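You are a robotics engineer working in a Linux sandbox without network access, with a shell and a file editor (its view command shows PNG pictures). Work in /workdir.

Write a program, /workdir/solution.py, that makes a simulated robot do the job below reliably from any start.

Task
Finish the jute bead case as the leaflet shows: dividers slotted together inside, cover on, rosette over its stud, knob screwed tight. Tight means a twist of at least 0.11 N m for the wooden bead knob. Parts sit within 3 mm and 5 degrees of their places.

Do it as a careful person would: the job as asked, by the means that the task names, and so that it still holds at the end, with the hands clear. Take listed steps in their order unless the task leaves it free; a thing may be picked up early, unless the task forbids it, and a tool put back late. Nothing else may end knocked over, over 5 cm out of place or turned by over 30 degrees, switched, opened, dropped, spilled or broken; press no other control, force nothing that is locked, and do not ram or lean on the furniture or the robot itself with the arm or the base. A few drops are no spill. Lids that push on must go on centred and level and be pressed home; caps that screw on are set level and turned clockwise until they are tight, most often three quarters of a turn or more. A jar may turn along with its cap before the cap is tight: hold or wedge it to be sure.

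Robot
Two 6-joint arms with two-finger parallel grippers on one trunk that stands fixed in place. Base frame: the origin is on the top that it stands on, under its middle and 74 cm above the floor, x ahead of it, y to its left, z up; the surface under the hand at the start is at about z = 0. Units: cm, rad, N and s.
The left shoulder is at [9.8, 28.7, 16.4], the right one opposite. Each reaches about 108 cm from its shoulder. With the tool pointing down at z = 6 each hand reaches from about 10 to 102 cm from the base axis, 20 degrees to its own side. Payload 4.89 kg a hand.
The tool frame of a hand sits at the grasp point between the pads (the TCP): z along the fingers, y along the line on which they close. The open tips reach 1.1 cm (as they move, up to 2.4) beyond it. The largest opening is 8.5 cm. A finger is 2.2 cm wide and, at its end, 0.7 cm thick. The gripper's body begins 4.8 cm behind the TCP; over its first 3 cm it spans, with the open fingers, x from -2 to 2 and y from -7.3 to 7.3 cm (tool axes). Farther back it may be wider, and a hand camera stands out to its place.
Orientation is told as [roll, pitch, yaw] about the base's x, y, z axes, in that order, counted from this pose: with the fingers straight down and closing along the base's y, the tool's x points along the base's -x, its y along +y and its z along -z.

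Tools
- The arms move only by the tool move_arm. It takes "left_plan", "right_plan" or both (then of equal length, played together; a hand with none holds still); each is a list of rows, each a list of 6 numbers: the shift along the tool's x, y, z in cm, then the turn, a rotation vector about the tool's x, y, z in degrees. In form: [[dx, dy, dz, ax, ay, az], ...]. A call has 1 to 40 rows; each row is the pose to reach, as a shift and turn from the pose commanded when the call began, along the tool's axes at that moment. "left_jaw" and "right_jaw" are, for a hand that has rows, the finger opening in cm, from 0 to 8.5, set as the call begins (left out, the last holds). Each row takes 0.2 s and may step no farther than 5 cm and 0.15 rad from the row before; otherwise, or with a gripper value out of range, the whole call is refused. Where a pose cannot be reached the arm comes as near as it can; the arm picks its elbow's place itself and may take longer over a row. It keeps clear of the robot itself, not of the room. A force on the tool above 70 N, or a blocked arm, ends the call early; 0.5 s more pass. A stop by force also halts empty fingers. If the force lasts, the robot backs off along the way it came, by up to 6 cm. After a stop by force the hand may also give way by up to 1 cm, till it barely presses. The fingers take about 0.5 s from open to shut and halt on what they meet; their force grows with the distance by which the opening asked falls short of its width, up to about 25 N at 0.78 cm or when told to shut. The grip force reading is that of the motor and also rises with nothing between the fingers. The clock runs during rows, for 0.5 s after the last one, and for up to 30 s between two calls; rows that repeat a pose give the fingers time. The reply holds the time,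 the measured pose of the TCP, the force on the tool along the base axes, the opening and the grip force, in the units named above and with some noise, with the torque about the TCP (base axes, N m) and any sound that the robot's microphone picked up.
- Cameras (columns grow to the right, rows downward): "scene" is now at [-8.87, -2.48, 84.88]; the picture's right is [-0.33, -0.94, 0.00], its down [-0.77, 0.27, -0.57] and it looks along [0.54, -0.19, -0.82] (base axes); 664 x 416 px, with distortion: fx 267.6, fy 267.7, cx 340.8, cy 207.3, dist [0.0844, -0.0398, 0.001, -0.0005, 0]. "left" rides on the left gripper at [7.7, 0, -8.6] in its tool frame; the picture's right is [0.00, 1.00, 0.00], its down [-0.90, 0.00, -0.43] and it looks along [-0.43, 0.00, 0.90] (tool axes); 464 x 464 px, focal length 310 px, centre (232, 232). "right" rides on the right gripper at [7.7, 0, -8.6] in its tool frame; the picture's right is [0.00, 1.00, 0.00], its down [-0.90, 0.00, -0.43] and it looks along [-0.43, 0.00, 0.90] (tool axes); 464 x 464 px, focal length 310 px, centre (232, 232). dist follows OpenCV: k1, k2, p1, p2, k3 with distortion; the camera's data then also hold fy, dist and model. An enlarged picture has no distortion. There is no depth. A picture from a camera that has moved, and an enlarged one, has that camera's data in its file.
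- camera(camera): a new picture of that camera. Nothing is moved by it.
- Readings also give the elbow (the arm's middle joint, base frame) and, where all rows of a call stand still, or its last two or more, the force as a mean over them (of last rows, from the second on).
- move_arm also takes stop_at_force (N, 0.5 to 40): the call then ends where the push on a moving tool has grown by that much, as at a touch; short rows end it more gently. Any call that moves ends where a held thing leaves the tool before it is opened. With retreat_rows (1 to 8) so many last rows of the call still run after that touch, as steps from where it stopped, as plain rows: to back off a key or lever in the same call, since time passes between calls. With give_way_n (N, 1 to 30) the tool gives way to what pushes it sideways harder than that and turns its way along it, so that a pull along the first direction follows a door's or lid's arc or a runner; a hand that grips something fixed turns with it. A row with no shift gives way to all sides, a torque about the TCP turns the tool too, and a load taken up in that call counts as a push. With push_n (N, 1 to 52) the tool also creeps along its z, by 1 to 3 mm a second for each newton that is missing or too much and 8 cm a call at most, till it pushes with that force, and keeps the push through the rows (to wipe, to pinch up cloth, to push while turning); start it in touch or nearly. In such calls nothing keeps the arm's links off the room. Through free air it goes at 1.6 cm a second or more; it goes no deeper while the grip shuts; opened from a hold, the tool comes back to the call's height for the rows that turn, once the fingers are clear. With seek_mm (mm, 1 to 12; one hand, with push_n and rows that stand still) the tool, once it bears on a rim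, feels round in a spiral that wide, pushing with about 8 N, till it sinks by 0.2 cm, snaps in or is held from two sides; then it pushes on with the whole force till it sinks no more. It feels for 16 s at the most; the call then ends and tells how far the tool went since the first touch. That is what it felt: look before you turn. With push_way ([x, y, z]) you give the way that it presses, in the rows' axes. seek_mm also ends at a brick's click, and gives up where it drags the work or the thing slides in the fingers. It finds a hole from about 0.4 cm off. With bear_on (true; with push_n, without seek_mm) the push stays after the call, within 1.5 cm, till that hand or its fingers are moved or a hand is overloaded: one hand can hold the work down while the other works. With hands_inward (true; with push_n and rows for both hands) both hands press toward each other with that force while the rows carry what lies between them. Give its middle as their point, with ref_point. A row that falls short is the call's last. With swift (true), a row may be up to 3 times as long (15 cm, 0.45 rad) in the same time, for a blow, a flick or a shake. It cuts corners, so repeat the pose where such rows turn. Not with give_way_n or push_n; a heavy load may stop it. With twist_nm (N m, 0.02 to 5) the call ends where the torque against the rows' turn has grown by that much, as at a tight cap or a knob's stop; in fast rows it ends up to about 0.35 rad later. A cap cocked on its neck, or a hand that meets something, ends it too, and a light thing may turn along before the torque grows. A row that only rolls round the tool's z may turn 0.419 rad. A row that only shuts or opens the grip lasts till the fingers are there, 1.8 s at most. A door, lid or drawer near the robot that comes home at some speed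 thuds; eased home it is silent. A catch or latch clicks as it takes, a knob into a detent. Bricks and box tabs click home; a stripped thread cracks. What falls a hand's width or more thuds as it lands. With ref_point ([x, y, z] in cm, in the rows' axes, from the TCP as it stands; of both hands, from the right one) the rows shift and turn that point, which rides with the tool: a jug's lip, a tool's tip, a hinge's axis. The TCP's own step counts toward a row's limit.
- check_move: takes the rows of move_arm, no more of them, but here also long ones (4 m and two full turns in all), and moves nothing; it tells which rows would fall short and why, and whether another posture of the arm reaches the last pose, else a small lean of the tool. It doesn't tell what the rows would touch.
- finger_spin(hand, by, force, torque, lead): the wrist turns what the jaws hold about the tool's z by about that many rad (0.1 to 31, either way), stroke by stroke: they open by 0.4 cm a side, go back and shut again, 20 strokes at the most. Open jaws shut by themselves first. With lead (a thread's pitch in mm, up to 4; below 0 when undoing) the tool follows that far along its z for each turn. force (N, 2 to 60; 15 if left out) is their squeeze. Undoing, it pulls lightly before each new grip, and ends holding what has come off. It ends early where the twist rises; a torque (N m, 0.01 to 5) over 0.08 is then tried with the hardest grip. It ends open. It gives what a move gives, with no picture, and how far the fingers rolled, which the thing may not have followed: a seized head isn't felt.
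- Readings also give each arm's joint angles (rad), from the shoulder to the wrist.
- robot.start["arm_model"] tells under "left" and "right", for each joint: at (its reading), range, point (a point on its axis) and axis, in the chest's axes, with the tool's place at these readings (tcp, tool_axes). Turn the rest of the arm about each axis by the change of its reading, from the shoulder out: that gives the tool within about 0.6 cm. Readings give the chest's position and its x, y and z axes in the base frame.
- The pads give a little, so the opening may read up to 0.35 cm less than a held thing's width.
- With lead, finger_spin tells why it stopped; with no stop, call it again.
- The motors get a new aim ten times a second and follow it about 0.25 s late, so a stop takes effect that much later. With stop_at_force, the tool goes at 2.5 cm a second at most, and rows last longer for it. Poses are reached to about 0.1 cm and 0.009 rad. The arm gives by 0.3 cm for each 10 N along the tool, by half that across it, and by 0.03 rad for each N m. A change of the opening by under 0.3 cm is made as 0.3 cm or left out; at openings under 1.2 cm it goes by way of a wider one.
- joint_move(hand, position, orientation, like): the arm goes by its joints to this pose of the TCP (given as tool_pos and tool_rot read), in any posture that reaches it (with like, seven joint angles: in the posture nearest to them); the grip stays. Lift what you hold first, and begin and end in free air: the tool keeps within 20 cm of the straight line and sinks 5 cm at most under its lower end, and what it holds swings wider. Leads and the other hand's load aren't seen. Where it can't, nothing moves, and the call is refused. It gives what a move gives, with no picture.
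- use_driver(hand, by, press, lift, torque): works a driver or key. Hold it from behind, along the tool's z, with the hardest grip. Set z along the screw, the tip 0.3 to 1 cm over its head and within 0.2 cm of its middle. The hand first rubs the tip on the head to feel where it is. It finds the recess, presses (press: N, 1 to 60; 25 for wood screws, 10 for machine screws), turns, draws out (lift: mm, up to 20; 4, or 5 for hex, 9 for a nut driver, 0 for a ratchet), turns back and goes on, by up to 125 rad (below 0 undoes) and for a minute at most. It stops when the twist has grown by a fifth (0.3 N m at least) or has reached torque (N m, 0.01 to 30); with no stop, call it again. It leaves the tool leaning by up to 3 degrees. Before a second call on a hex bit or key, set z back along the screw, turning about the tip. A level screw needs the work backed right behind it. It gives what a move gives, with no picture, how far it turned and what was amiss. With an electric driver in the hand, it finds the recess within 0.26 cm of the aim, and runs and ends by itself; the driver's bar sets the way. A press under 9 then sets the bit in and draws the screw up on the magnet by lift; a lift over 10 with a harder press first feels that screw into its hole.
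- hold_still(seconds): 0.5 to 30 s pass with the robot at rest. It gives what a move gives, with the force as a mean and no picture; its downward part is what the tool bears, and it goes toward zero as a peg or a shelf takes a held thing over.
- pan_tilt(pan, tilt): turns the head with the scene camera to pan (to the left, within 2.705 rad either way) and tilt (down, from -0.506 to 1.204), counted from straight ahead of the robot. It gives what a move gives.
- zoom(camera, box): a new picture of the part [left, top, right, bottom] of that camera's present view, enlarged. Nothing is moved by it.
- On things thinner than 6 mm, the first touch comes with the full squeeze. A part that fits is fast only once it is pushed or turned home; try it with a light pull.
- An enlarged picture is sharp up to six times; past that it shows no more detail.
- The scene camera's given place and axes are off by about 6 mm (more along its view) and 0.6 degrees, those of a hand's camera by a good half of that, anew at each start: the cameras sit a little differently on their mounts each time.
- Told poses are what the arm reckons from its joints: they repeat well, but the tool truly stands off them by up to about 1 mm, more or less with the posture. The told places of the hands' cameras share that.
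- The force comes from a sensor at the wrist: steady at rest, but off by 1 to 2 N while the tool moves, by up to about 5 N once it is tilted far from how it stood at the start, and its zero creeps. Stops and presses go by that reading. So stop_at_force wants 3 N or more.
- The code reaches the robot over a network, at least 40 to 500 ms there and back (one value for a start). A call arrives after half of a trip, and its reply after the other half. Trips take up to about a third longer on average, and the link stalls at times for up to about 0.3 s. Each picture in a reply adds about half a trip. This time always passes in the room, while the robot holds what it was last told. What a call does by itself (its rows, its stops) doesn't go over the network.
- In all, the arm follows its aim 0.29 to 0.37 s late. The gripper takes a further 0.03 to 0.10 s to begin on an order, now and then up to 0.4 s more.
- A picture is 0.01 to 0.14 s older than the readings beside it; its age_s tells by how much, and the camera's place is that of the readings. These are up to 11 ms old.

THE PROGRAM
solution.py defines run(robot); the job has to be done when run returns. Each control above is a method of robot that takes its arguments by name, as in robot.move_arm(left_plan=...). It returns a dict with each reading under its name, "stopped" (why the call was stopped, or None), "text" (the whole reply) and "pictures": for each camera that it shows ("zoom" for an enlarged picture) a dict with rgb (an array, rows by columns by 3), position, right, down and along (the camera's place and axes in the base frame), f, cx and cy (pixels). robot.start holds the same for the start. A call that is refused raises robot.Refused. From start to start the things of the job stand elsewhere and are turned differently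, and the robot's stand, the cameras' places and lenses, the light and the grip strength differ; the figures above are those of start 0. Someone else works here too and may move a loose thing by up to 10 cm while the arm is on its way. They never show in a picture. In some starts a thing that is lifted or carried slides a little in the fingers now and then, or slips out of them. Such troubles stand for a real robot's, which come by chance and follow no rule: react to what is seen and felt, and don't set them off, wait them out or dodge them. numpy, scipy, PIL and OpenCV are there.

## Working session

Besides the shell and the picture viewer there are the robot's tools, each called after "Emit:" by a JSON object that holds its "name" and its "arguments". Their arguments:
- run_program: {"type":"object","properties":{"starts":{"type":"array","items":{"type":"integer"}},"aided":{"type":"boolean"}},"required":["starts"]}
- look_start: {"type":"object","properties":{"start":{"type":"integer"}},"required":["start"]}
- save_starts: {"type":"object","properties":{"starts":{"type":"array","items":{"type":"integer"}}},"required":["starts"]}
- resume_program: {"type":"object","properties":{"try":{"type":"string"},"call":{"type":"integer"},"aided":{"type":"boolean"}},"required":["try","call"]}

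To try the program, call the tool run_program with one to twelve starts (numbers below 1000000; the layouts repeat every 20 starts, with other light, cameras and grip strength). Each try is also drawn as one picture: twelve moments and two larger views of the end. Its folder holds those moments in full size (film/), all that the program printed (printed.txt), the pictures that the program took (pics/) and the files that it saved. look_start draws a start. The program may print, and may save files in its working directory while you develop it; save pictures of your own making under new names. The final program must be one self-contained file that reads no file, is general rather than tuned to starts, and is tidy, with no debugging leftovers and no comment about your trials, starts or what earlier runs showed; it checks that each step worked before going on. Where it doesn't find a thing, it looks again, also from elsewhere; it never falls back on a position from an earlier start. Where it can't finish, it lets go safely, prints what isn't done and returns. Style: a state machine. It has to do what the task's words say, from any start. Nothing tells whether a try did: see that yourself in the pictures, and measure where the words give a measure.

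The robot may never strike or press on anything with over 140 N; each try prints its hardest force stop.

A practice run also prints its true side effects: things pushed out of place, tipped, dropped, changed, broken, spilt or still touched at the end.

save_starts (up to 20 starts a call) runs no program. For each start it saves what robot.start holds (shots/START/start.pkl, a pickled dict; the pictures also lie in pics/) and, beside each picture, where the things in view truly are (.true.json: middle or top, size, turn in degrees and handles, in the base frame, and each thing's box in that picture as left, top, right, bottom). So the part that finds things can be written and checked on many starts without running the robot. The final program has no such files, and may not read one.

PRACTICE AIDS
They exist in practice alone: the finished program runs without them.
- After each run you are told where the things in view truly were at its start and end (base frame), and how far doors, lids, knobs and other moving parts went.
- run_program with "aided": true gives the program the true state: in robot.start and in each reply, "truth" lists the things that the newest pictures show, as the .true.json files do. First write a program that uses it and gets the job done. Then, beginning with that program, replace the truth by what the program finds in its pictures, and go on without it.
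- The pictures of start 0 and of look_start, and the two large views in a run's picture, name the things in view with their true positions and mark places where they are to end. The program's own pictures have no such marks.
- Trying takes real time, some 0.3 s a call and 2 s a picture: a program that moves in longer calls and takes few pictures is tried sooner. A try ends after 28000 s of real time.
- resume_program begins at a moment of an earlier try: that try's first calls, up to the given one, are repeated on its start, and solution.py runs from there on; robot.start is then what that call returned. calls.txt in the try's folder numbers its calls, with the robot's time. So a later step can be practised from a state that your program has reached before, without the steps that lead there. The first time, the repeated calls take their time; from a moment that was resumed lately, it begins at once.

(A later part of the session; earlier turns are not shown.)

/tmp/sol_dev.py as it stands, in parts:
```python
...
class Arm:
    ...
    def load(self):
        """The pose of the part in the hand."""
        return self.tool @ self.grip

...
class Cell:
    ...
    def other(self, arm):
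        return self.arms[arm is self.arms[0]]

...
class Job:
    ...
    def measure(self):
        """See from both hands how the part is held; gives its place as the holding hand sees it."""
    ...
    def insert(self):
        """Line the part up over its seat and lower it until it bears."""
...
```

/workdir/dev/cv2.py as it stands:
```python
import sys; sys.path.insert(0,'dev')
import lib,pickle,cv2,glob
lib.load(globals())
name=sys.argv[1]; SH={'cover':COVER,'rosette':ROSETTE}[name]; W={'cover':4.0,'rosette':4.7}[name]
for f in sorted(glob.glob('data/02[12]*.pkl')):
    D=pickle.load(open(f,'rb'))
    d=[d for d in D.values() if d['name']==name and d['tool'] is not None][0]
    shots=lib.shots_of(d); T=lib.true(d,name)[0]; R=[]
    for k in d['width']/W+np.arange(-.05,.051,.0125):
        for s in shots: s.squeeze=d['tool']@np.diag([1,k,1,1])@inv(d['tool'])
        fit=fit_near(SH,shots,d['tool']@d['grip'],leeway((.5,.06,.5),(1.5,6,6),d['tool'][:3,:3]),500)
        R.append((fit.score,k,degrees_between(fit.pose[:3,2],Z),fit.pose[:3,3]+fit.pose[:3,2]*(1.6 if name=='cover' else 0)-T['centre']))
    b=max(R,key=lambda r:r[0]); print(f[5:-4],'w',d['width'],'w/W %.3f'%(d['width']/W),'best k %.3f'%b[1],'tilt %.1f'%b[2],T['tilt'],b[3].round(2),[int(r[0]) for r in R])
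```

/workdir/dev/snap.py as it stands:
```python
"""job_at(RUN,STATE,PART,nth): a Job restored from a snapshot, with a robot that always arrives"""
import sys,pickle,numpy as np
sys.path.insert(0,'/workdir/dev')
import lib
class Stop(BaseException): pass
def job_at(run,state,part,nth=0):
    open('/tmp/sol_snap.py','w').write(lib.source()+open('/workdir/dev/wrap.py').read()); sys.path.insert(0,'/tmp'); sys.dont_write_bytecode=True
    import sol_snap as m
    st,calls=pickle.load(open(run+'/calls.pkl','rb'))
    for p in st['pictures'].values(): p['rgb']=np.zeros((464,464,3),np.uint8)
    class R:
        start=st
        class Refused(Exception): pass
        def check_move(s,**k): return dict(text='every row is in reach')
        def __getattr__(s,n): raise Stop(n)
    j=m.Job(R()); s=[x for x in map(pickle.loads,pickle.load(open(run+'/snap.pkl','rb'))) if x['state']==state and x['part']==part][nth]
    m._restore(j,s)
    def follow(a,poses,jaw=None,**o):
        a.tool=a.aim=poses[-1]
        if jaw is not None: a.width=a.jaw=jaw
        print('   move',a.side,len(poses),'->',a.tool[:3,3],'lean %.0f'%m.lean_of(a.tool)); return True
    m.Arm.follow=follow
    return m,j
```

```bash
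cd /workdir && mv dev/cv2.py dev/sq.py; rm -rf dev/__pycache__/cv2*; python3 dev/sq.py cover > /tmp/o1 & cd /workdir; sleep 1; python3 dev/sq.py rosette > /tmp/o2; wait; cat /tmp/o1 /tmp/o2
```

```text
021_start10 w 3.24 w/W 0.810 best k 0.810 tilt 1.9 0 [ 0.08 -0.01  0.01] [49, 49, 59, 65, 83, 66, 59, 53, 47]
021_start11 w 3.19 w/W 0.797 best k 0.747 tilt 1.3 0 [-0.02 -0.07  0.03] [71, 69, 63, 70, 70, 68, 67, 57, 48]
021_start2 w 3.24 w/W 0.810 best k 0.835 tilt 1.8 0 [-0.07 -0.02 -0.11] [59, 57, 57, 67, 73, 77, 81, 59, 41]
021_start4 w 3.23 w/W 0.807 best k 0.833 tilt 2.9 0 [-0.   -0.09 -0.23] [34, 37, 41, 52, 54, 70, 73, 69, 54]
021_start5 w 3.18 w/W 0.795 best k 0.807 tilt 0.7 1 [-0.06 -0.02  0.09] [68, 76, 86, 85, 94, 97, 87, 78, 62]
021_start6 w 3.2 w/W 0.800 best k 0.812 tilt 1.4 0 [-0.03  0.03 -0.  ] [46, 45, 48, 66, 68, 78, 67, 53, 41]
022_start12 w 3.23 w/W 0.807 best k 0.820 tilt 0.3 0 [ 0.05 -0.04  0.14] [60, 70, 72, 74, 78, 80, 73, 62, 56]
022_start13 w 3.32 w/W 0.830 best k 0.830 tilt 0.9 1 [-0.11  0.04  0.04] [76, 76, 76, 81, 105, 97, 82, 67, 60]
022_start16 w 3.19 w/W 0.797 best k 0.810 tilt 0.6 1 [-0.01 -0.06 -0.22] [69, 74, 80, 86, 105, 107, 94, 71, 66]
022_start17 w 3.2 w/W 0.800 best k 0.800 tilt 0.6 0 [-0.22 -0.04  0.12] [60, 61, 48, 58, 68, 62, 53, 43, 55]
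022_start18 w 3.25 w/W 0.812 best k 0.812 tilt 0.6 1 [-0.02 -0.1   0.01] [49, 61, 69, 72, 81, 66, 51, 44, 47]
022_start19 w 3.27 w/W 0.818 best k 0.767 tilt 1.3 1 [-0.02 -0.    0.13] [45, 42, 40, 42, 41, 45, 39, 30, 26]
021_start10 w 4.24 w/W 0.902 best k 0.890 tilt 2.8 3 [0.07 0.03 0.11] [26, 32, 36, 38, 37, 34, 30, 28, 27]
021_start11 w 4.29 w/W 0.913 best k 0.863 tilt 2.0 5 [-0.04 -0.01  0.32] [30, 29, 29, 30, 28, 25, 23, 23, 23]
021_start2 w 4.28 w/W 0.911 best k 0.898 tilt 6.5 5 [-0.1  -0.09  0.12] [23, 26, 31, 43, 43, 42, 38, 34, 31]
021_start4 w 4.16 w/W 0.885 best k 0.898 tilt 0.8 4 [0.03 0.01 0.15] [25, 26, 29, 34, 38, 39, 37, 33, 30]
021_start5 w 4.14 w/W 0.881 best k 0.893 tilt 1.7 4 [-0.    0.04  0.1 ] [31, 35, 36, 37, 43, 47, 44, 40, 36]
021_start6 w 4.28 w/W 0.911 best k 0.898 tilt 0.6 3 [ 0.06 -0.01  0.07] [41, 45, 49, 49, 44, 40, 36, 35, 33]
022_start12 w 4.2 w/W 0.894 best k 0.894 tilt 4.6 2 [-0.02 -0.03  0.19] [26, 28, 36, 44, 48, 42, 41, 38, 34]
022_start13 w 4.33 w/W 0.921 best k 0.921 tilt 3.9 2 [-0.09 -0.02  0.12] [33, 38, 46, 52, 55, 49, 44, 42, 39]
022_start16 w 4.08 w/W 0.868 best k 0.893 tilt 2.3 3 [-0.01  0.01 -0.02] [28, 31, 34, 40, 47, 47, 48, 46, 41]
022_start17 w 4.1 w/W 0.872 best k 0.897 tilt 2.8 2 [ 0.03 -0.07  0.05] [24, 27, 32, 38, 42, 41, 42, 40, 37]
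022_start18 w 4.23 w/W 0.900 best k 0.900 tilt 0.6 3 [-0.03 -0.01  0.12] [34, 37, 40, 45, 48, 45, 42, 36, 32]
022_start19 w 4.32 w/W 0.919 best k 0.907 tilt 1.1 2 [0.09 0.01 0.14] [25, 30, 34, 34, 31, 29, 27, 25, 22]
```

```bash
cd /workdir && python3 - <<'E'
import pickle,glob,numpy as np
E=[];H={}
for run in sorted(glob.glob('runs/02[124]*')):
    st,calls=pickle.load(open(run+'/calls.pkl','rb'))
    for i,(n,k,r) in enumerate(calls):
        if n!='move_arm' or isinstance(r,str): continue
        for h in('left','right'):
            j=k.get(h+'_jaw')
            if j is None: continue
            d=r[h+'_gripper_width']-j
            if round(j,1) in(3.0,3.7,1.4,0.0,2.8): H.setdefault(round(j,1),[]).append((round(d,2),r[h+'_grasp_force']))
            else: E.append(d)
print('empty',np.percentile(E,[0,1,10,50,90,99,100]).round(2))
for k,v in H.items(): v=np.array(v); print(k,len(v),np.percentile(v[:,0],[0,10,50,100]),np.percentile(v[:,1],[0,10,50,100]))
E
cat > /tmp/t.py <<'E'
import sys; sys.path.insert(0,'dev')
import snap,numpy as np
m,j=snap.job_at('runs/024_start15','align',6)
c=j.cell; a=j.holder; o=c.other(a); print(a.side,a.tool,o.tool)
g=c.gaps
def gaps(arm,tools,*x,**k):
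    r=g(arm,tools,*x,**k)
    if len(tools)>200: print(len(tools),(r>1.5).sum(),(r>0).sum(),np.isfinite(r).sum())
    return r
c.gaps=gaps
t=c.travel
def travel(arm,goals,*x,**k):
    r=t(arm,goals,*x,**k); print('travel',len(goals),r); return r
c.travel=travel
try: j.measure()
except BaseException as e: print(repr(e))
E
python3 /tmp/t.py
```

```text
empty [-0.08 -0.05 -0.01  0.    0.04  0.07  0.19]
0.0 128 [0.   0.27 0.28 0.33] [16.8  20.97 29.05 40.1 ]
3.0 33 [0.15  0.166 0.24  0.36 ] [ 5.1   6.94  8.4  11.2 ]
3.7 20 [0.4   0.449 0.53  0.63 ] [12.4  13.04 17.   23.9 ]
1.4 16 [0.86  0.875 0.965 1.01 ] [19.6  20.85 28.85 43.  ]
2.8 3 [0.77  0.824 1.04  1.04 ] [27.4 27.5 27.9 28.2]
right [[-0.45 -0.87 -0.21 29.32]
 [-0.79  0.5  -0.35  8.45]
 [ 0.41  0.   -0.91 14.  ]
 [ 0.    0.    0.    1.  ]] [[-1.    0.    0.   36.05]
 [ 0.    1.   -0.   35.76]
 [-0.    0.   -1.   33.  ]
 [ 0.    0.    0.    1.  ]]
travel 1 None
travel 1 None
travel 1 None
travel 1 None
travel 1 None
Setback("the other hand can't get a view of the rosette")
```

```bash
cd /workdir && wc -l dev/src/* && cat dev/src/70_job.py
```

```text
  127 dev/src/10_geometry.py
  378 dev/src/20_vision.py
  247 dev/src/30_parts.py
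  199 dev/src/40_arm.py
  194 dev/src/50_cell.py
  185 dev/src/60_search.py
  602 dev/src/70_job.py
 1932 total

# ---------------------------------------------------------------------- the state machine

STANDOFF = 5.0  # from where a grasp is checked and approached
BACK_OFF = shift(z=-np.linspace(0, STANDOFF, 5))
STEEPEST = 65  # degrees that a hand may lean
MEETING_POINT = (22, 0, 14)  # where a part changes hands
SETBACKS_PER_PART = 6


class Job:
    """Each state is a method that returns the next state."""

    def __init__(self, robot):
        self.robot, self.cell = robot, Cell(robot)
        self.part = self.arm = self.grasp = self.goal = None
        self.doubted = []  # eyes from which the part in the hand could not be made out
        self.setbacks, self.presses = Counter(), Counter()

    def run(self):
        state = self.survey
        while state:
            try:
                state = state()
            except (Setback, self.robot.Refused) as trouble:
                state = self.after(trouble)

    def after(self, trouble):
        """The state in which to go on after a setback."""
        print(f"Setback: {trouble}")
        self.setbacks[self.part] += 1
        if isinstance(trouble, Dropped):
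            return self.note_drop
        if self.spent:
            return self.give_up
        if not self.part:
            return self.survey
        if self.holder and len(self.doubted) >= 3:
            return self.set_down
        return self.review if self.holder or self.part.done else self.find

    @property
    def spent(self):
        return self.setbacks[self.part] > SETBACKS_PER_PART

    @property
    def holder(self):
        return next((arm for arm in self.cell.arms if arm.part), None)

    @property
    def due(self):
        """The first part that is not in its place."""
        return next((part for part in self.cell.parts if not part.done), None)

    # ---- getting to know the table

    def overview(self, arm, x, y):
        """A picture from high up."""
        goals = tool_pose((x, y, 36), np.array([0, 30, -30]), 5)
        if self.cell.travel(arm, goals[self.cell.gaps(arm, goals, alone=True) > 1]) is None:
            raise Setback(f"the {arm.side} arm found no way to a place over the table")
        return self.cell.shoot(arm)

    def survey(self):
        """Find the case and the leaflet from above."""
        cell, attempt = self.cell, self.setbacks[None]
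        cell.board = cell.leaflet = None
        for arm in cell.arms:
            arm.slide(shift(z=max(37 - arm.aim[2, 3], 0)) @ arm.aim, jaw=8.5)
        x, y = 36 + 5 * (-1) ** attempt * (attempt > 0), 19 + 4 * (attempt % 3)
        shots = [self.overview(arm, x, np.copysign(y, arm.base[1])) for arm in cell.arms]
        grid = level_poses(np.arange(18, 46), np.arange(-20, 21), 0, range(0, 180, 6))
        case = max((best_level(CASE, [shot], grid, 0.45)[0] for shot in shots),
                   key=lambda fit: fit.score)
        grid = level_poses(np.arange(36, 62, 1.2), np.arange(-36, 37, 1.2), 0, range(-24, 25, 3))
        leaflet = best_level(LEAFLET, shots, grid, 0.6)[0]
        if case.support < 0.5:
            raise Setback("the case was not found")
        racked = [sum(scores(replace(part.kind.shape, colour=()), shots, pose[None], 0.4)[0]
                      for part, pose in zip(cell.parts, self.racked(board)))
                  for board in case.pose @ HALF_TURN]
        cell.board = case.pose @ HALF_TURN[np.argmax(racked)]
        cell.leaflet = leaflet.pose if leaflet.support > 0.4 else None
        return self.calibrate

    @staticmethod
    def racked(board):
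        return board @ shift(np.array(RACKS), 0, BOARD_TOP + 1.9) @ turn(Z, 90)

    def calibrate(self):
        """Look at the case's rim from several sides with each hand's camera."""
        cell, boards = self.cell, []
        middle = cell.board[:3, 3] + Z * RIM
        for arm in cell.arms[::-1]:
            cell.park(cell.other(arm))
            inward, shots, arm.cast = -np.sign(arm.base[1]), [], 0.0
            for yaw, pitch, distance in ((90, -5, 24), (0, 10, 20), (-90, 15, 22), (-20, -15, 26)):
                tools = tool_pose((0, 0, 0), inward * yaw + np.array([0, 20, -20]), pitch)
                cameras = tools @ arm.lens
                rays = cameras[:, :3, :3] @ unit(np.array([0, -0.15, 1]))
                tools[:, :3, 3] = middle - distance * rays - cameras[:, :3, 3]
                if cell.travel(arm, tools[cell.gaps(arm, tools) > 1.5]) is not None:
                    shots.append(cell.shoot(arm).expect(NO_BOXES))
            arm.mount, board = calibrate(shots, cell.board)
            shots = [shot.expect(cell.things()) for shot in mounted(shots, arm.mount)]
            arm.cast = colour_cast(shots, board)
            boards.append(board)
        if norm(difference(*boards)[:3]) > 0.3:
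            raise Setback("the two cameras disagree on where the case is")
        cell.board = nudged(boards[0], difference(*boards) / 2)
        return self.take_stock

    def take_stock(self):
        """Note roughly where every part lies, so that the hands keep clear of it."""
        cell = self.cell
        for part, pose in zip(cell.parts, self.racked(cell.board)):
            part.pose = pose
        beside = carry(cell.board, np.array([(-26, 0, 2)]))
        points = beside + ring(12, 0, count=8)[:, :3]
        shots = self.views(None, points, 40, 44, 2)
        for part in cell.parts[len(RACKS):]:
            fits = self.spot(part, shots)
            part.pose = fits[0].pose if fits and fits[0].seen else None
            part.near = beside[0]
        return self.next_part

    def next_part(self):
        if self.holder:
            self.part = self.holder.part
            return self.carry_over if self.part is self.due else self.set_down
        self.part = self.due
        return self.find if self.part else self.finish

    def review(self):
        """Make sure that what has been put in its place is still there, as far as it shows."""
        cell = self.cell
        shots = self.views(None, CASE.landmarks(cell.board), 11, 25, 2)
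        for part in cell.parts:
            if part.done and (part.kind in DIVIDERS) != cell.cover.done:
                fit = fit_near(part.kind.shape, [shot.expect(cell.things([part])) for shot in shots],
                               part.pose, leeway(0.1, 1), 200)
                if not (fit.seen or self.examine(part, part.pose) and self.offset(part)[0] < 0.4):
                    self.part, part.done = part, False
                    raise Setback(f"the {part.kind.name} has left its place")
        return self.next_part

    # ---- finding a part

    def spot(self, part, shots, guess=None):
        """Where the part may lie, going by these shots; the best fit comes first."""
        shape = part.kind.shape
        if not shape.sides:
            seeds = [round_poses(shape, shots)]
        else:
            seeds = [flat_poses(shape, shots) if guess is None else NO_BOXES]
        if guess is not None:
            seeds.append(scatter(guess, leeway(0.4, 4), 600))
        elif part.kind is LID:
            grid = level_poses(np.arange(15, 52), np.arange(-55, 56), BOARD_TOP + 0.7,
                               range(0, 180, 6))
            grid = grid[np.any([shot.sees(grid[:, :3, 3] + Z) for shot in shots], 0)]
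            seeds.append(np.reshape([fit.pose for fit in best_level(shape, shots, grid, 0.45)],
                                    (-1, 4, 4)))
        return resting_fits(self.cell, part, shots, np.concatenate(seeds))

    def views(self, part, points, radius, distance, count, face=None, shots=()):
        """Pictures of the points from different sides, by the nearer hand if it can."""
        cell, shots = self.cell, list(shots)
        for arm in cell.nearest_first(np.mean(points, 0)):
            while len(shots) < count and not arm.part:
                eyes = [shot.eye for shot in shots] + self.doubted
                shot = cell.look(arm, points, radius, distance, eyes, 45, [part], face)
                if not shot:
                    break
                shots.append(self.registered(shot))
        return shots

    def registered(self, shot):
        """The shot, with its camera's pose corrected by the case or by the cover on it."""
        cell = self.cell
        if cell.cover.done:
            register(shot, COVER, cell.cover.pose)
        elif self.part is not cell.cover:
            register(shot, CASE, cell.board)
        return shot

    def examine(self, part, guess):
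        """Look closely at where the part may be, and again while in doubt; tell if it is there."""
        shape, shots = part.kind.shape, []
        for _ in range(3):
            shots = self.views(part, shape.landmarks(guess), shape.radius + 2.5,
                               17 + 0.6 * shape.radius, max(len(shots) + 1, 2),
                               part.kind.face(guess), shots)
            fits = self.spot(part, shots, guess) if len(shots) > 1 else []
            if not fits or fits[0].support < 0.5:
                return False
            best, moved = fits[0], norm((fits[0].pose - guess)[:3, 3]) > 2
            guess, shots = best.pose, [] if moved else shots
            if best.seen and best.support > 0.8 and not moved:
                break
        if best.seen:
            part.pose = spun_level(best.pose) if part.on else best.pose
        return best.seen

    def find(self):
        """Make sure of the part where it was last seen."""
        part = self.part
        if part.pose is None:
            return self.search
        if self.examine(part, part.pose):
            return self.judge
        part.near, part.pose = part.pose[:3, 3], None
        return self.search

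    def search(self):
        """Look round where the part was last, and then over the rest of the table."""
        part = self.part
        grid = sorted(itertools.product((20, 40), range(-44, 45, 22)),
                      key=lambda spot: norm(spot - part.near[:2]))
        for x, y in [part.near[:2], *grid]:
            points = (x, y, 3) + ring(7, 0, count=8)[:, :3]
            shots = self.views(part, points, 16, 30, 3)
            for fit in self.spot(part, shots)[:2]:
                if fit.support > 0.5 and fit.stained < 0.5 and self.examine(part, fit.pose):
                    return self.judge
        raise Setback(f"the {part.kind.name} was not found")

    def offset(self, part):
        """How far the part lies from its place, in cm and in degrees."""
        place = nearest_place(part, part.pose, self.cell.place_of(part))
        step = difference(part.pose, place)
        return norm(step[:3]), np.degrees(norm(step[3:]))

    def judge(self):
        """Decide what is left to do with a part that has just been seen."""
        cell, part = self.cell, self.part
        distance, angle = self.offset(part)
        if part is not self.due:
            part.done = distance < 1
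            return (self.unscrew if part.kind is BEAD else self.reach) if part.done else self.next_part
        if part.kind is BEAD:
            return self.screw if distance < BEAD.thread + 0.3 and angle < 15 else self.reach
        if distance < 0.25 and angle < (8 if part.on else 4):
            return self.tick_off
        if self.engaged(part) and self.presses[part] < 3:
            return self.press
        later = cell.parts[cell.parts.index(part):]
        if any(each.done and each.kind is not part.kind for each in later):
            return self.make_way
        return self.reach

    def make_way(self):
        """Turn to the last part that was put on, which has to come off for an earlier one."""
        for part in self.cell.parts:
            if part.done:
                self.part, part.pose = part, self.cell.place_of(part)
        return self.find

    def engaged(self, part):
        """Whether the part is a divider that stands partly in its place."""
        local = inv(nearest_place(part, part.pose, self.cell.place_of(part))) @ part.pose
        return (part.kind in DIVIDERS and np.all(np.abs(local[:3, 3]) < (0.8, 0.25, 2.8))
                and degrees_between(local[:3, 1], Y) < 7 and degrees_between(local[:3, 0], X) < 25)

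    def tick_off(self):
        part = self.part
        distance, angle = self.offset(part)
        print(f"The {part.kind.name} is seen {10 * distance:.1f} mm and {angle:.1f} degrees "
              "from its place.")
        part.pose, part.done = nearest_place(part, part.pose, self.cell.place_of(part)), True
        return self.review if self.due in (self.cell.cover, None) else self.next_part

    # ---- taking a part

    def placings(self, arm, grip, opening):
        """Tool poses that put the part in its place when held so, the easiest first."""
        cell, part = self.cell, self.part
        tools = shift(z=part.kind.thread) @ cell.place_of(part) @ part.kind.symmetries @ inv(grip)
        tools = tools[lean_of(tools) < STEEPEST]
        for height in (0, part.kind.hover):
            gaps = cell.gaps(arm, shift(z=height) @ tools, gripper_boxes(opening), [part], True)
            tools = tools[gaps > 0.1]
        turning = norm(difference(arm.aim, tools)[:, 3:], axis=1)
        return tools[np.argsort(arm.strain(tools) + turning / 2)]

    def handovers(self, giver, grip, opening):
        """Ways to pass the part on: where it is held out, and the other hand's grasp of it."""
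        cell, part, taker = self.cell, self.part, self.cell.other(giver)
        in_the_way = np.concatenate(inv(grip) @ BACK_OFF[:, None] @ gripper_boxes(opening))
        hands = np.array([np.concatenate(grasp.tool @ BACK_OFF[::2, None] @ gripper_boxes(grasp.opening))
                          for grasp in part.kind.grasps])
        apart = np.concatenate([clearance(some, in_the_way, 2.5) for some in np.array_split(hands, 20)])
        for index in np.argsort([grasp.cost for grasp in part.kind.grasps] - 6 * apart):
            grasp = part.kind.grasps[index]
            tools = np.array([inv(grip), grasp.tool])
            if (apart[index] < 0.4 or degrees_between(*tools[:, :3, 2]) > 2 * STEEPEST
                    or not len(self.placings(taker, inv(grasp.tool), grasp.opening))):
                continue
            upright = frame(axes=rotation(swing(unit(tools[:, :3, 2].sum(0)), -Z)))
            poses = shift(*MEETING_POINT) @ ANY_TURN @ upright
            giving, taking = poses @ tools[0], poses @ tools[1]
            room = np.min([cell.gaps(giver, giving, gripper_boxes(opening), [part], True),
                           cell.gaps(taker, taking, gripper_boxes(grasp.opening), [part], True),
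                           clearance(giver.posture(giving)[0], taker.posture(taking)[0], 4) - 2], 0)
            outward = giving[:, 1, 2] * np.sign(giver.base[1])
            costs = 4 * outward + giver.strain(giving) / 2 + taker.strain(taking) / 2
            if (room > 1).any():
                yield poses[np.where(room > 1, costs, np.inf).argmin()], grasp

    def grasps(self, arm):
        """The grasps for which this arm has room, the easiest first."""
        cell, part = self.cell, self.part
        tools = part.pose @ np.array([grasp.tool for grasp in part.kind.grasps])
        costs = [grasp.cost for grasp in part.kind.grasps] + lean_of(tools) / 12 + arm.strain(tools)
        for index in np.argsort(costs):
            grasp, way = part.kind.grasps[index], tools[index] @ BACK_OFF
            if lean_of(way[0]) < STEEPEST and all(
                    cell.gaps(arm, poses, gripper_boxes(opening), [part], True).min() > 0
                    for poses, opening in ((way, grasp.opening), (way[:1], grasp.width))):
                yield grasp

    def reach(self):
        """Bring a hand to a grasp that lets it place the part, or pass it on, or at least shift it."""
        cell, part = self.cell, self.part
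        arms = cell.nearest_first(part.pose[:3, 3])
        tests = ((lambda *hold: len(self.placings(*hold)), 40),
                 (lambda *hold: next(self.handovers(*hold), None), 3))
        for (test, count), arm in itertools.product(tests, arms):
            useful = (grasp for grasp in self.grasps(arm)
                      if test(arm, inv(grasp.tool), grasp.opening))
            if self.approach(arm, part.pose, list(itertools.islice(useful, count))):
                return self.close
        for arm in arms:
            from_above = sorted(self.grasps(arm), key=lambda grasp: round(grasp.tool[2, 2], 2))
            if self.approach(arm, part.pose, from_above[::len(from_above) // 40 + 1]):
                return self.close
        raise Setback(f"no hand can get at the {part.kind.name}")

    def approach(self, arm, pose, grasps):
        """Go to just short of one of the grasps; tell if there was a way."""
        goals = [pose @ grasp.tool @ BACK_OFF[-1] for grasp in grasps]
        index = self.cell.travel(arm, goals, grasps[0].opening, STANDOFF) if grasps else None
        if index is not None:
            self.arm, self.grasp = arm, grasps[index]
        return index is not None

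    def close(self):
        """Make sure that the part is still there, take it, and lift it clear."""
        cell, part, arm, grasp, giver = self.cell, self.part, self.arm, self.grasp, self.holder
        shape, name = part.kind.shape, part.kind.name
        guess = giver.load if giver else part.pose
        shots = [cell.shoot(each, guess[:3, 3], shape.radius + 1, [part])
                 for each in (arm, giver) if each]
        for shot in shots if giver else ():
            shot.squeeze = giver.squeeze()
        play = leeway(0.3, 5) if giver else leeway((0.2, 0.2, 0.04), (0.7, 0.7, 1.5))
        fit = fit_near(shape, shots, guess, play, 1500)
        if not fit.seen:
            raise Setback(f"the {name} is no longer where it was seen")
        goal = fit.pose @ grasp.tool
        arm.slide(goal @ shift(z=-3), jaw=grasp.opening)
        arm.slide(goal @ shift(z=grasp.feel), 0.35, stop_at_force=4)
        reached = (inv(arm.tool) @ goal)[2, 3] < 0.4
        if reached:
            arm.set_jaw(grasp.closed)
        if not reached or not 0.15 < arm.width - grasp.closed < 1.4:
            arm.set_jaw(grasp.opening)
            arm.slide(arm.aim @ BACK_OFF[-1])
            raise Setback(f"the fingers did not get hold of the {name}")
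        aside = (inv(fit.pose) @ arm.tool)[:3, 3] - grasp.tool[:3, 3]
        pose = fit.pose @ frame(grasp.tool[:3, 1] * (aside @ grasp.tool[:3, 1]))
        if giver:
            giver.let_go()
        arm.take_up(part, pose, grasp)
        if giver:
            giver.slide(giver.aim @ BACK_OFF[-1] @ BACK_OFF[-1])
            cell.park(giver)
        else:
            rise = max(LOW_THINGS - lowest(arm.tool @ arm.hand_boxes()), part.kind.entry + 1)
            arm.slide(shift(z=rise) @ arm.aim, 1.5)
        return self.next_part

    def hand_over(self):
        """Hold the part out, and bring the other hand to a grasp that lets it place the part."""
        cell, giver = self.cell, self.holder
        taker = cell.other(giver)
        for pose, grasp in itertools.islice(self.handovers(giver, giver.grip, giver.grasp.opening), 4):
            cell.park(taker)
            if (cell.travel(giver, [pose @ inv(giver.grip)]) is not None
                    and self.approach(taker, giver.load, [grasp])):
                return self.close
        return self.set_down

    def note_drop(self):
        """Draw back from where the part fell."""
        arm = self.holder
        self.part, self.doubted = arm.part, []
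        self.part.near = arm.let_go()[:3, 3]
        arm.slide(shift(z=6) @ arm.aim, jaw=8.5)
        return self.give_up if self.spent else self.search

    def set_down(self):
        """Put the part on an open spot, as near the right way up as can be, to take it anew."""
        cell, arm, self.doubted = self.cell, self.holder, []
        part = self.part = arm.part
        self.setbacks[part] += 1
        boxes = arm.hand_boxes()
        tools = tool_pose((0, 0, 0), *combos(range(-180, 180, 30), range(-80, 81, 10)))
        centred = frame(-(tools @ arm.grip)[:, :3, 3]) @ tools
        raised = shift(z=2 - lowest(centred[:, None] @ boxes)) @ centred
        tools = np.concatenate(cell.open_spots(arm.tool[:3, 3])[:6, None] @ raised)
        tools = tools[cell.gaps(arm, tools, alone=True) > 1]
        tools = tools[np.argsort(part.kind.tilt(tools @ arm.grip) / 10 + lean_of(tools) / 30
                                 + arm.strain(tools))]
        if cell.travel(arm, tools[:36:3]) is None:
            raise Setback(f"there is no way to a spot for the {part.kind.name}")
        arm.slide(shift(z=-2.4) @ arm.aim, 0.4, stop_at_force=3)
        part.pose = arm.let_go()
        arm.slide(shift(z=2) @ arm.aim @ BACK_OFF[-1], 2.0)
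        return self.give_up if self.spent else self.find

    # ---- putting it in its place

    def carry_over(self):
        """Carry the part to just over its place; beside the stud, so that this stays in view."""
        cell, part, arm = self.cell, self.part, self.holder
        aside = part.kind.shape.radius + 0.8 if part.on else 0
        goals = [shift(*(-aside * unit(tool[:2, 0])), part.kind.hover) @ tool
                 for tool in self.placings(arm, arm.grip, arm.grasp.opening)[:8]]
        if not goals or cell.travel(arm, goals) is None:
            return self.hand_over
        return self.align

    def measure(self):
        """See from both hands how the part is held; gives its place as the holding hand sees it."""
        cell, part, arm = self.cell, self.part, self.holder
        shape, flat = part.kind.shape, part.kind in DIVIDERS
        seat, base = (STUD, part.on.pose) if part.on else (CASE, cell.board)
        points = np.vstack([shape.landmarks(arm.load), seat.landmarks(base)])
        middle = (points.min(0) + points.max(0)) / 2
        radius = norm(points - middle, axis=1).max() + 1
        eyes = [(arm.tool @ arm.lens)[:3, 3]] + self.doubted
        side = cell.look(cell.other(arm), points, radius, 26, eyes, 55, [part.on],
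                         part.kind.face(arm.load) if flat else None)
        if not side:
            raise Setback(f"the other hand can't get a view of the {part.kind.name}")
        arm.follow(arm.aim[None])
        own = cell.shoot(arm, middle, radius, [part.on])
        covering = np.concatenate([arm.load @ shape.boxes, cell.things([part.on])])
        fit = fit_near(seat, [own.expect(covering)], base,
                       leeway((0.15, 0.15, 0.03), (0.05, 0.05, 0.3)))
        base = fit.pose if fit.seen else base
        if not register(side.expect(covering), seat, base) and not fit.seen:
            self.doubted.append(side.eye)
            raise Setback(f"the place for the {part.kind.name} is not seen")
        shots = [shot.expect(cell.things()) for shot in (own, side)]
        for shot in shots:
            shot.squeeze = arm.squeeze()
        turns = (1, 8, 1) if flat else (2, 20, 3) if part.on else (1.5, 6, 6)
        play = leeway((0.5, 0.06, 0.5), turns, arm.tool[:3, :3])
        fit = max((fit_near(shape, shots, arm.load, scale * play, 2500) for scale in (1, 2.5)),
                  key=lambda fit: fit.score)
        if not fit.seen:
            self.doubted.append(side.eye)
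            raise Setback(f"the {part.kind.name} is not seen in the hand")
        arm.grip = inv(arm.tool) @ fit.pose
        return base @ part.place

    def align(self):
        """Measure the part in the hand, and work out the tool pose that seats it."""
        part, arm = self.part, self.holder
        place = self.measure()
        seat = shift(z=part.kind.thread) @ nearest_place(part, arm.load, place)
        self.goal, self.doubted = seat @ inv(arm.grip), []
        if norm(difference(arm.aim, self.goal)[3:]) > 0.17:
            raise Setback(f"the {part.kind.name} has turned in the hand")
        return self.insert

    def insert(self):
        """Line the part up over its seat and lower it until it bears."""
        part, arm, kind = self.part, self.holder, self.part.kind
        above = shift(z=kind.hover) @ self.goal
        if norm(difference(arm.aim, above)[3:]) > 0.04:
            arm.slide(shift(z=0.7) @ arm.aim)
        for _ in range(3):
            arm.slide(above, 1.5)
            if norm((arm.load - above @ arm.grip)[:2, 3]) < 0.06:
                break
        arm.slide(shift(z=-0.5) @ self.goal, 0.2 if part.on else 0.3, stop_at_force=kind.push)
        if part.on and arm.tool[2, 3] - self.goal[2, 3] > kind.caught:
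            arm.follow(arm.aim[None], push_n=6, seek_mm=3, push_way=list(-arm.aim[2, :3]))
        height = arm.tool[2, 3] - self.goal[2, 3]
        if height > kind.caught:
            arm.slide(above, 1.0)
            raise Setback(f"the {kind.name} stuck {height:.1f} cm over its seat")
        return self.release

    def release(self):
        arm = self.arm = self.holder
        self.part.pose = arm.let_go()
        arm.slide(shift(z=2) @ arm.aim @ shift(z=-3), 2.0)
        return self.check

    def check(self):
        """Look from both hands at the part that has been let go."""
        cell, part = self.cell, self.part
        middle, radius = (part.pose, 4) if part.on else (cell.board @ shift(z=RIM), 10)
        shots = [self.registered(cell.shoot(arm, middle[:3, 3], radius, [part]))
                 for arm in cell.arms]
        seat = shift(z=part.kind.thread) @ nearest_place(part, part.pose, cell.place_of(part))
        fit = max((fit_near(part.kind.shape, shots, guess, leeway(0.3, 3))
                   for guess in (part.pose, seat)), key=lambda fit: fit.score)
        if fit.seen:
            part.pose = fit.pose
        if not fit.seen or self.judge() not in (self.tick_off, self.screw):
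            raise Setback(f"the {part.kind.name} is not seen in its place")
        return self.judge

    def press(self):
        """Push a divider that has stuck on its way in home, at its high end, with shut fingers."""
        cell, part = self.cell, self.part
        self.presses[part] += 1
        along = np.clip(30 * part.pose[2, 0], -1, 1) * (part.kind.shape.boxes[0, 0, 0] - 2)
        spot = shift(along, 0, 1.9 + fingertip(0))
        home = nearest_place(part, part.pose, cell.place_of(part)) @ spot
        touch = frame((part.pose @ spot)[:3, 3], home[:3, :3])
        goals = shift(z=2) @ touch @ turn(Z, [90, -90]) @ TOOL_DOWN
        for arm in cell.nearest_first(home[:3, 3]):
            if cell.travel(arm, goals[np.argsort(arm.strain(goals))], 0.0, 2) is not None:
                above = arm.aim
                arm.slide(frame(home[:3, 3] - 0.3 * Z, above[:3, :3]), 0.3,
                          stop_at_force=4 + 4 * self.presses[part])
                arm.slide(shift(z=3) @ above, 2.0)
                arm.set_jaw(4.0)
                return self.check
        raise Setback(f"no hand can get over the {part.kind.name}")

    def spin(self, way, torque):
        """Take the knob from straight above and turn it until that stops; tell how it stopped."""
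        cell, part = self.cell, self.part
        centre = np.append(cell.place_of(part)[:2, 3], part.pose[2, 3])
        tool = frame(centre) @ FROM_ABOVE.tool
        for arm in cell.nearest_first(centre):
            cell.park(cell.other(arm))
            if cell.travel(arm, [shift(z=3) @ tool], FROM_ABOVE.opening, 3) is not None:
                break
        else:
            raise Setback("no hand can get over the knob")
        self.arm = arm
        arm.slide(tool, 0.4, stop_at_force=5)
        for _ in range(5):
            reply = self.robot.finger_spin(hand=arm.side, by=25 * way, force=15, torque=torque,
                                           lead=way * PITCH)
            arm.took(reply)
            if reply["stopped"]:
                break
        return reply["stopped"] or ""

    def unscrew(self):
        """Take the knob off the stud."""
        self.spin(-1, 3 * TWIST)
        part, arm = self.part, self.arm
        holding = arm.width < FROM_ABOVE.width + 0.2
        if holding:
            arm.take_up(part, arm.tool @ inv(FROM_ABOVE.tool), FROM_ABOVE)
        arm.slide(shift(z=5) @ arm.aim, 0.5)
        if not holding:
            raise Setback("the knob did not come off")
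        return self.set_down

    def screw(self):
        """Turn the knob until it is tight, and see that it has gone all the way down."""
        stop = self.spin(1, TWIST)
        cell, part, arm = self.cell, self.part, self.arm
        arm.set_jaw(4.0)
        arm.slide(shift(z=5) @ arm.aim, 2.0)
        if not self.examine(part, cell.place_of(part)) or self.offset(part)[0] > 0.25:
            raise Setback("the knob is not seen all the way down")
        if "rose to the torque" not in stop:
            raise Setback("the knob is not tight yet")
        print(f"The knob has been tightened to {TWIST} N m.")
        return self.tick_off

    # ---- ending

    def give_up(self):
        """Put down what is held, as long as that is possible."""
        if self.holder and self.setbacks[self.part] < SETBACKS_PER_PART + 3:
            return self.set_down
        return self.finish

    def finish(self):
        """Draw both hands back, and tell how far the job has got."""
        left = ", ".join(part.kind.name for part in self.cell.parts if not part.done)
        print(f"Not done: {left}." if left else "The bead case is finished.")
        for arm in self.cell.arms * 2:
            with suppress(Setback, self.robot.Refused):
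                self.cell.park(arm)


def run(robot):
    Job(robot).run()
```

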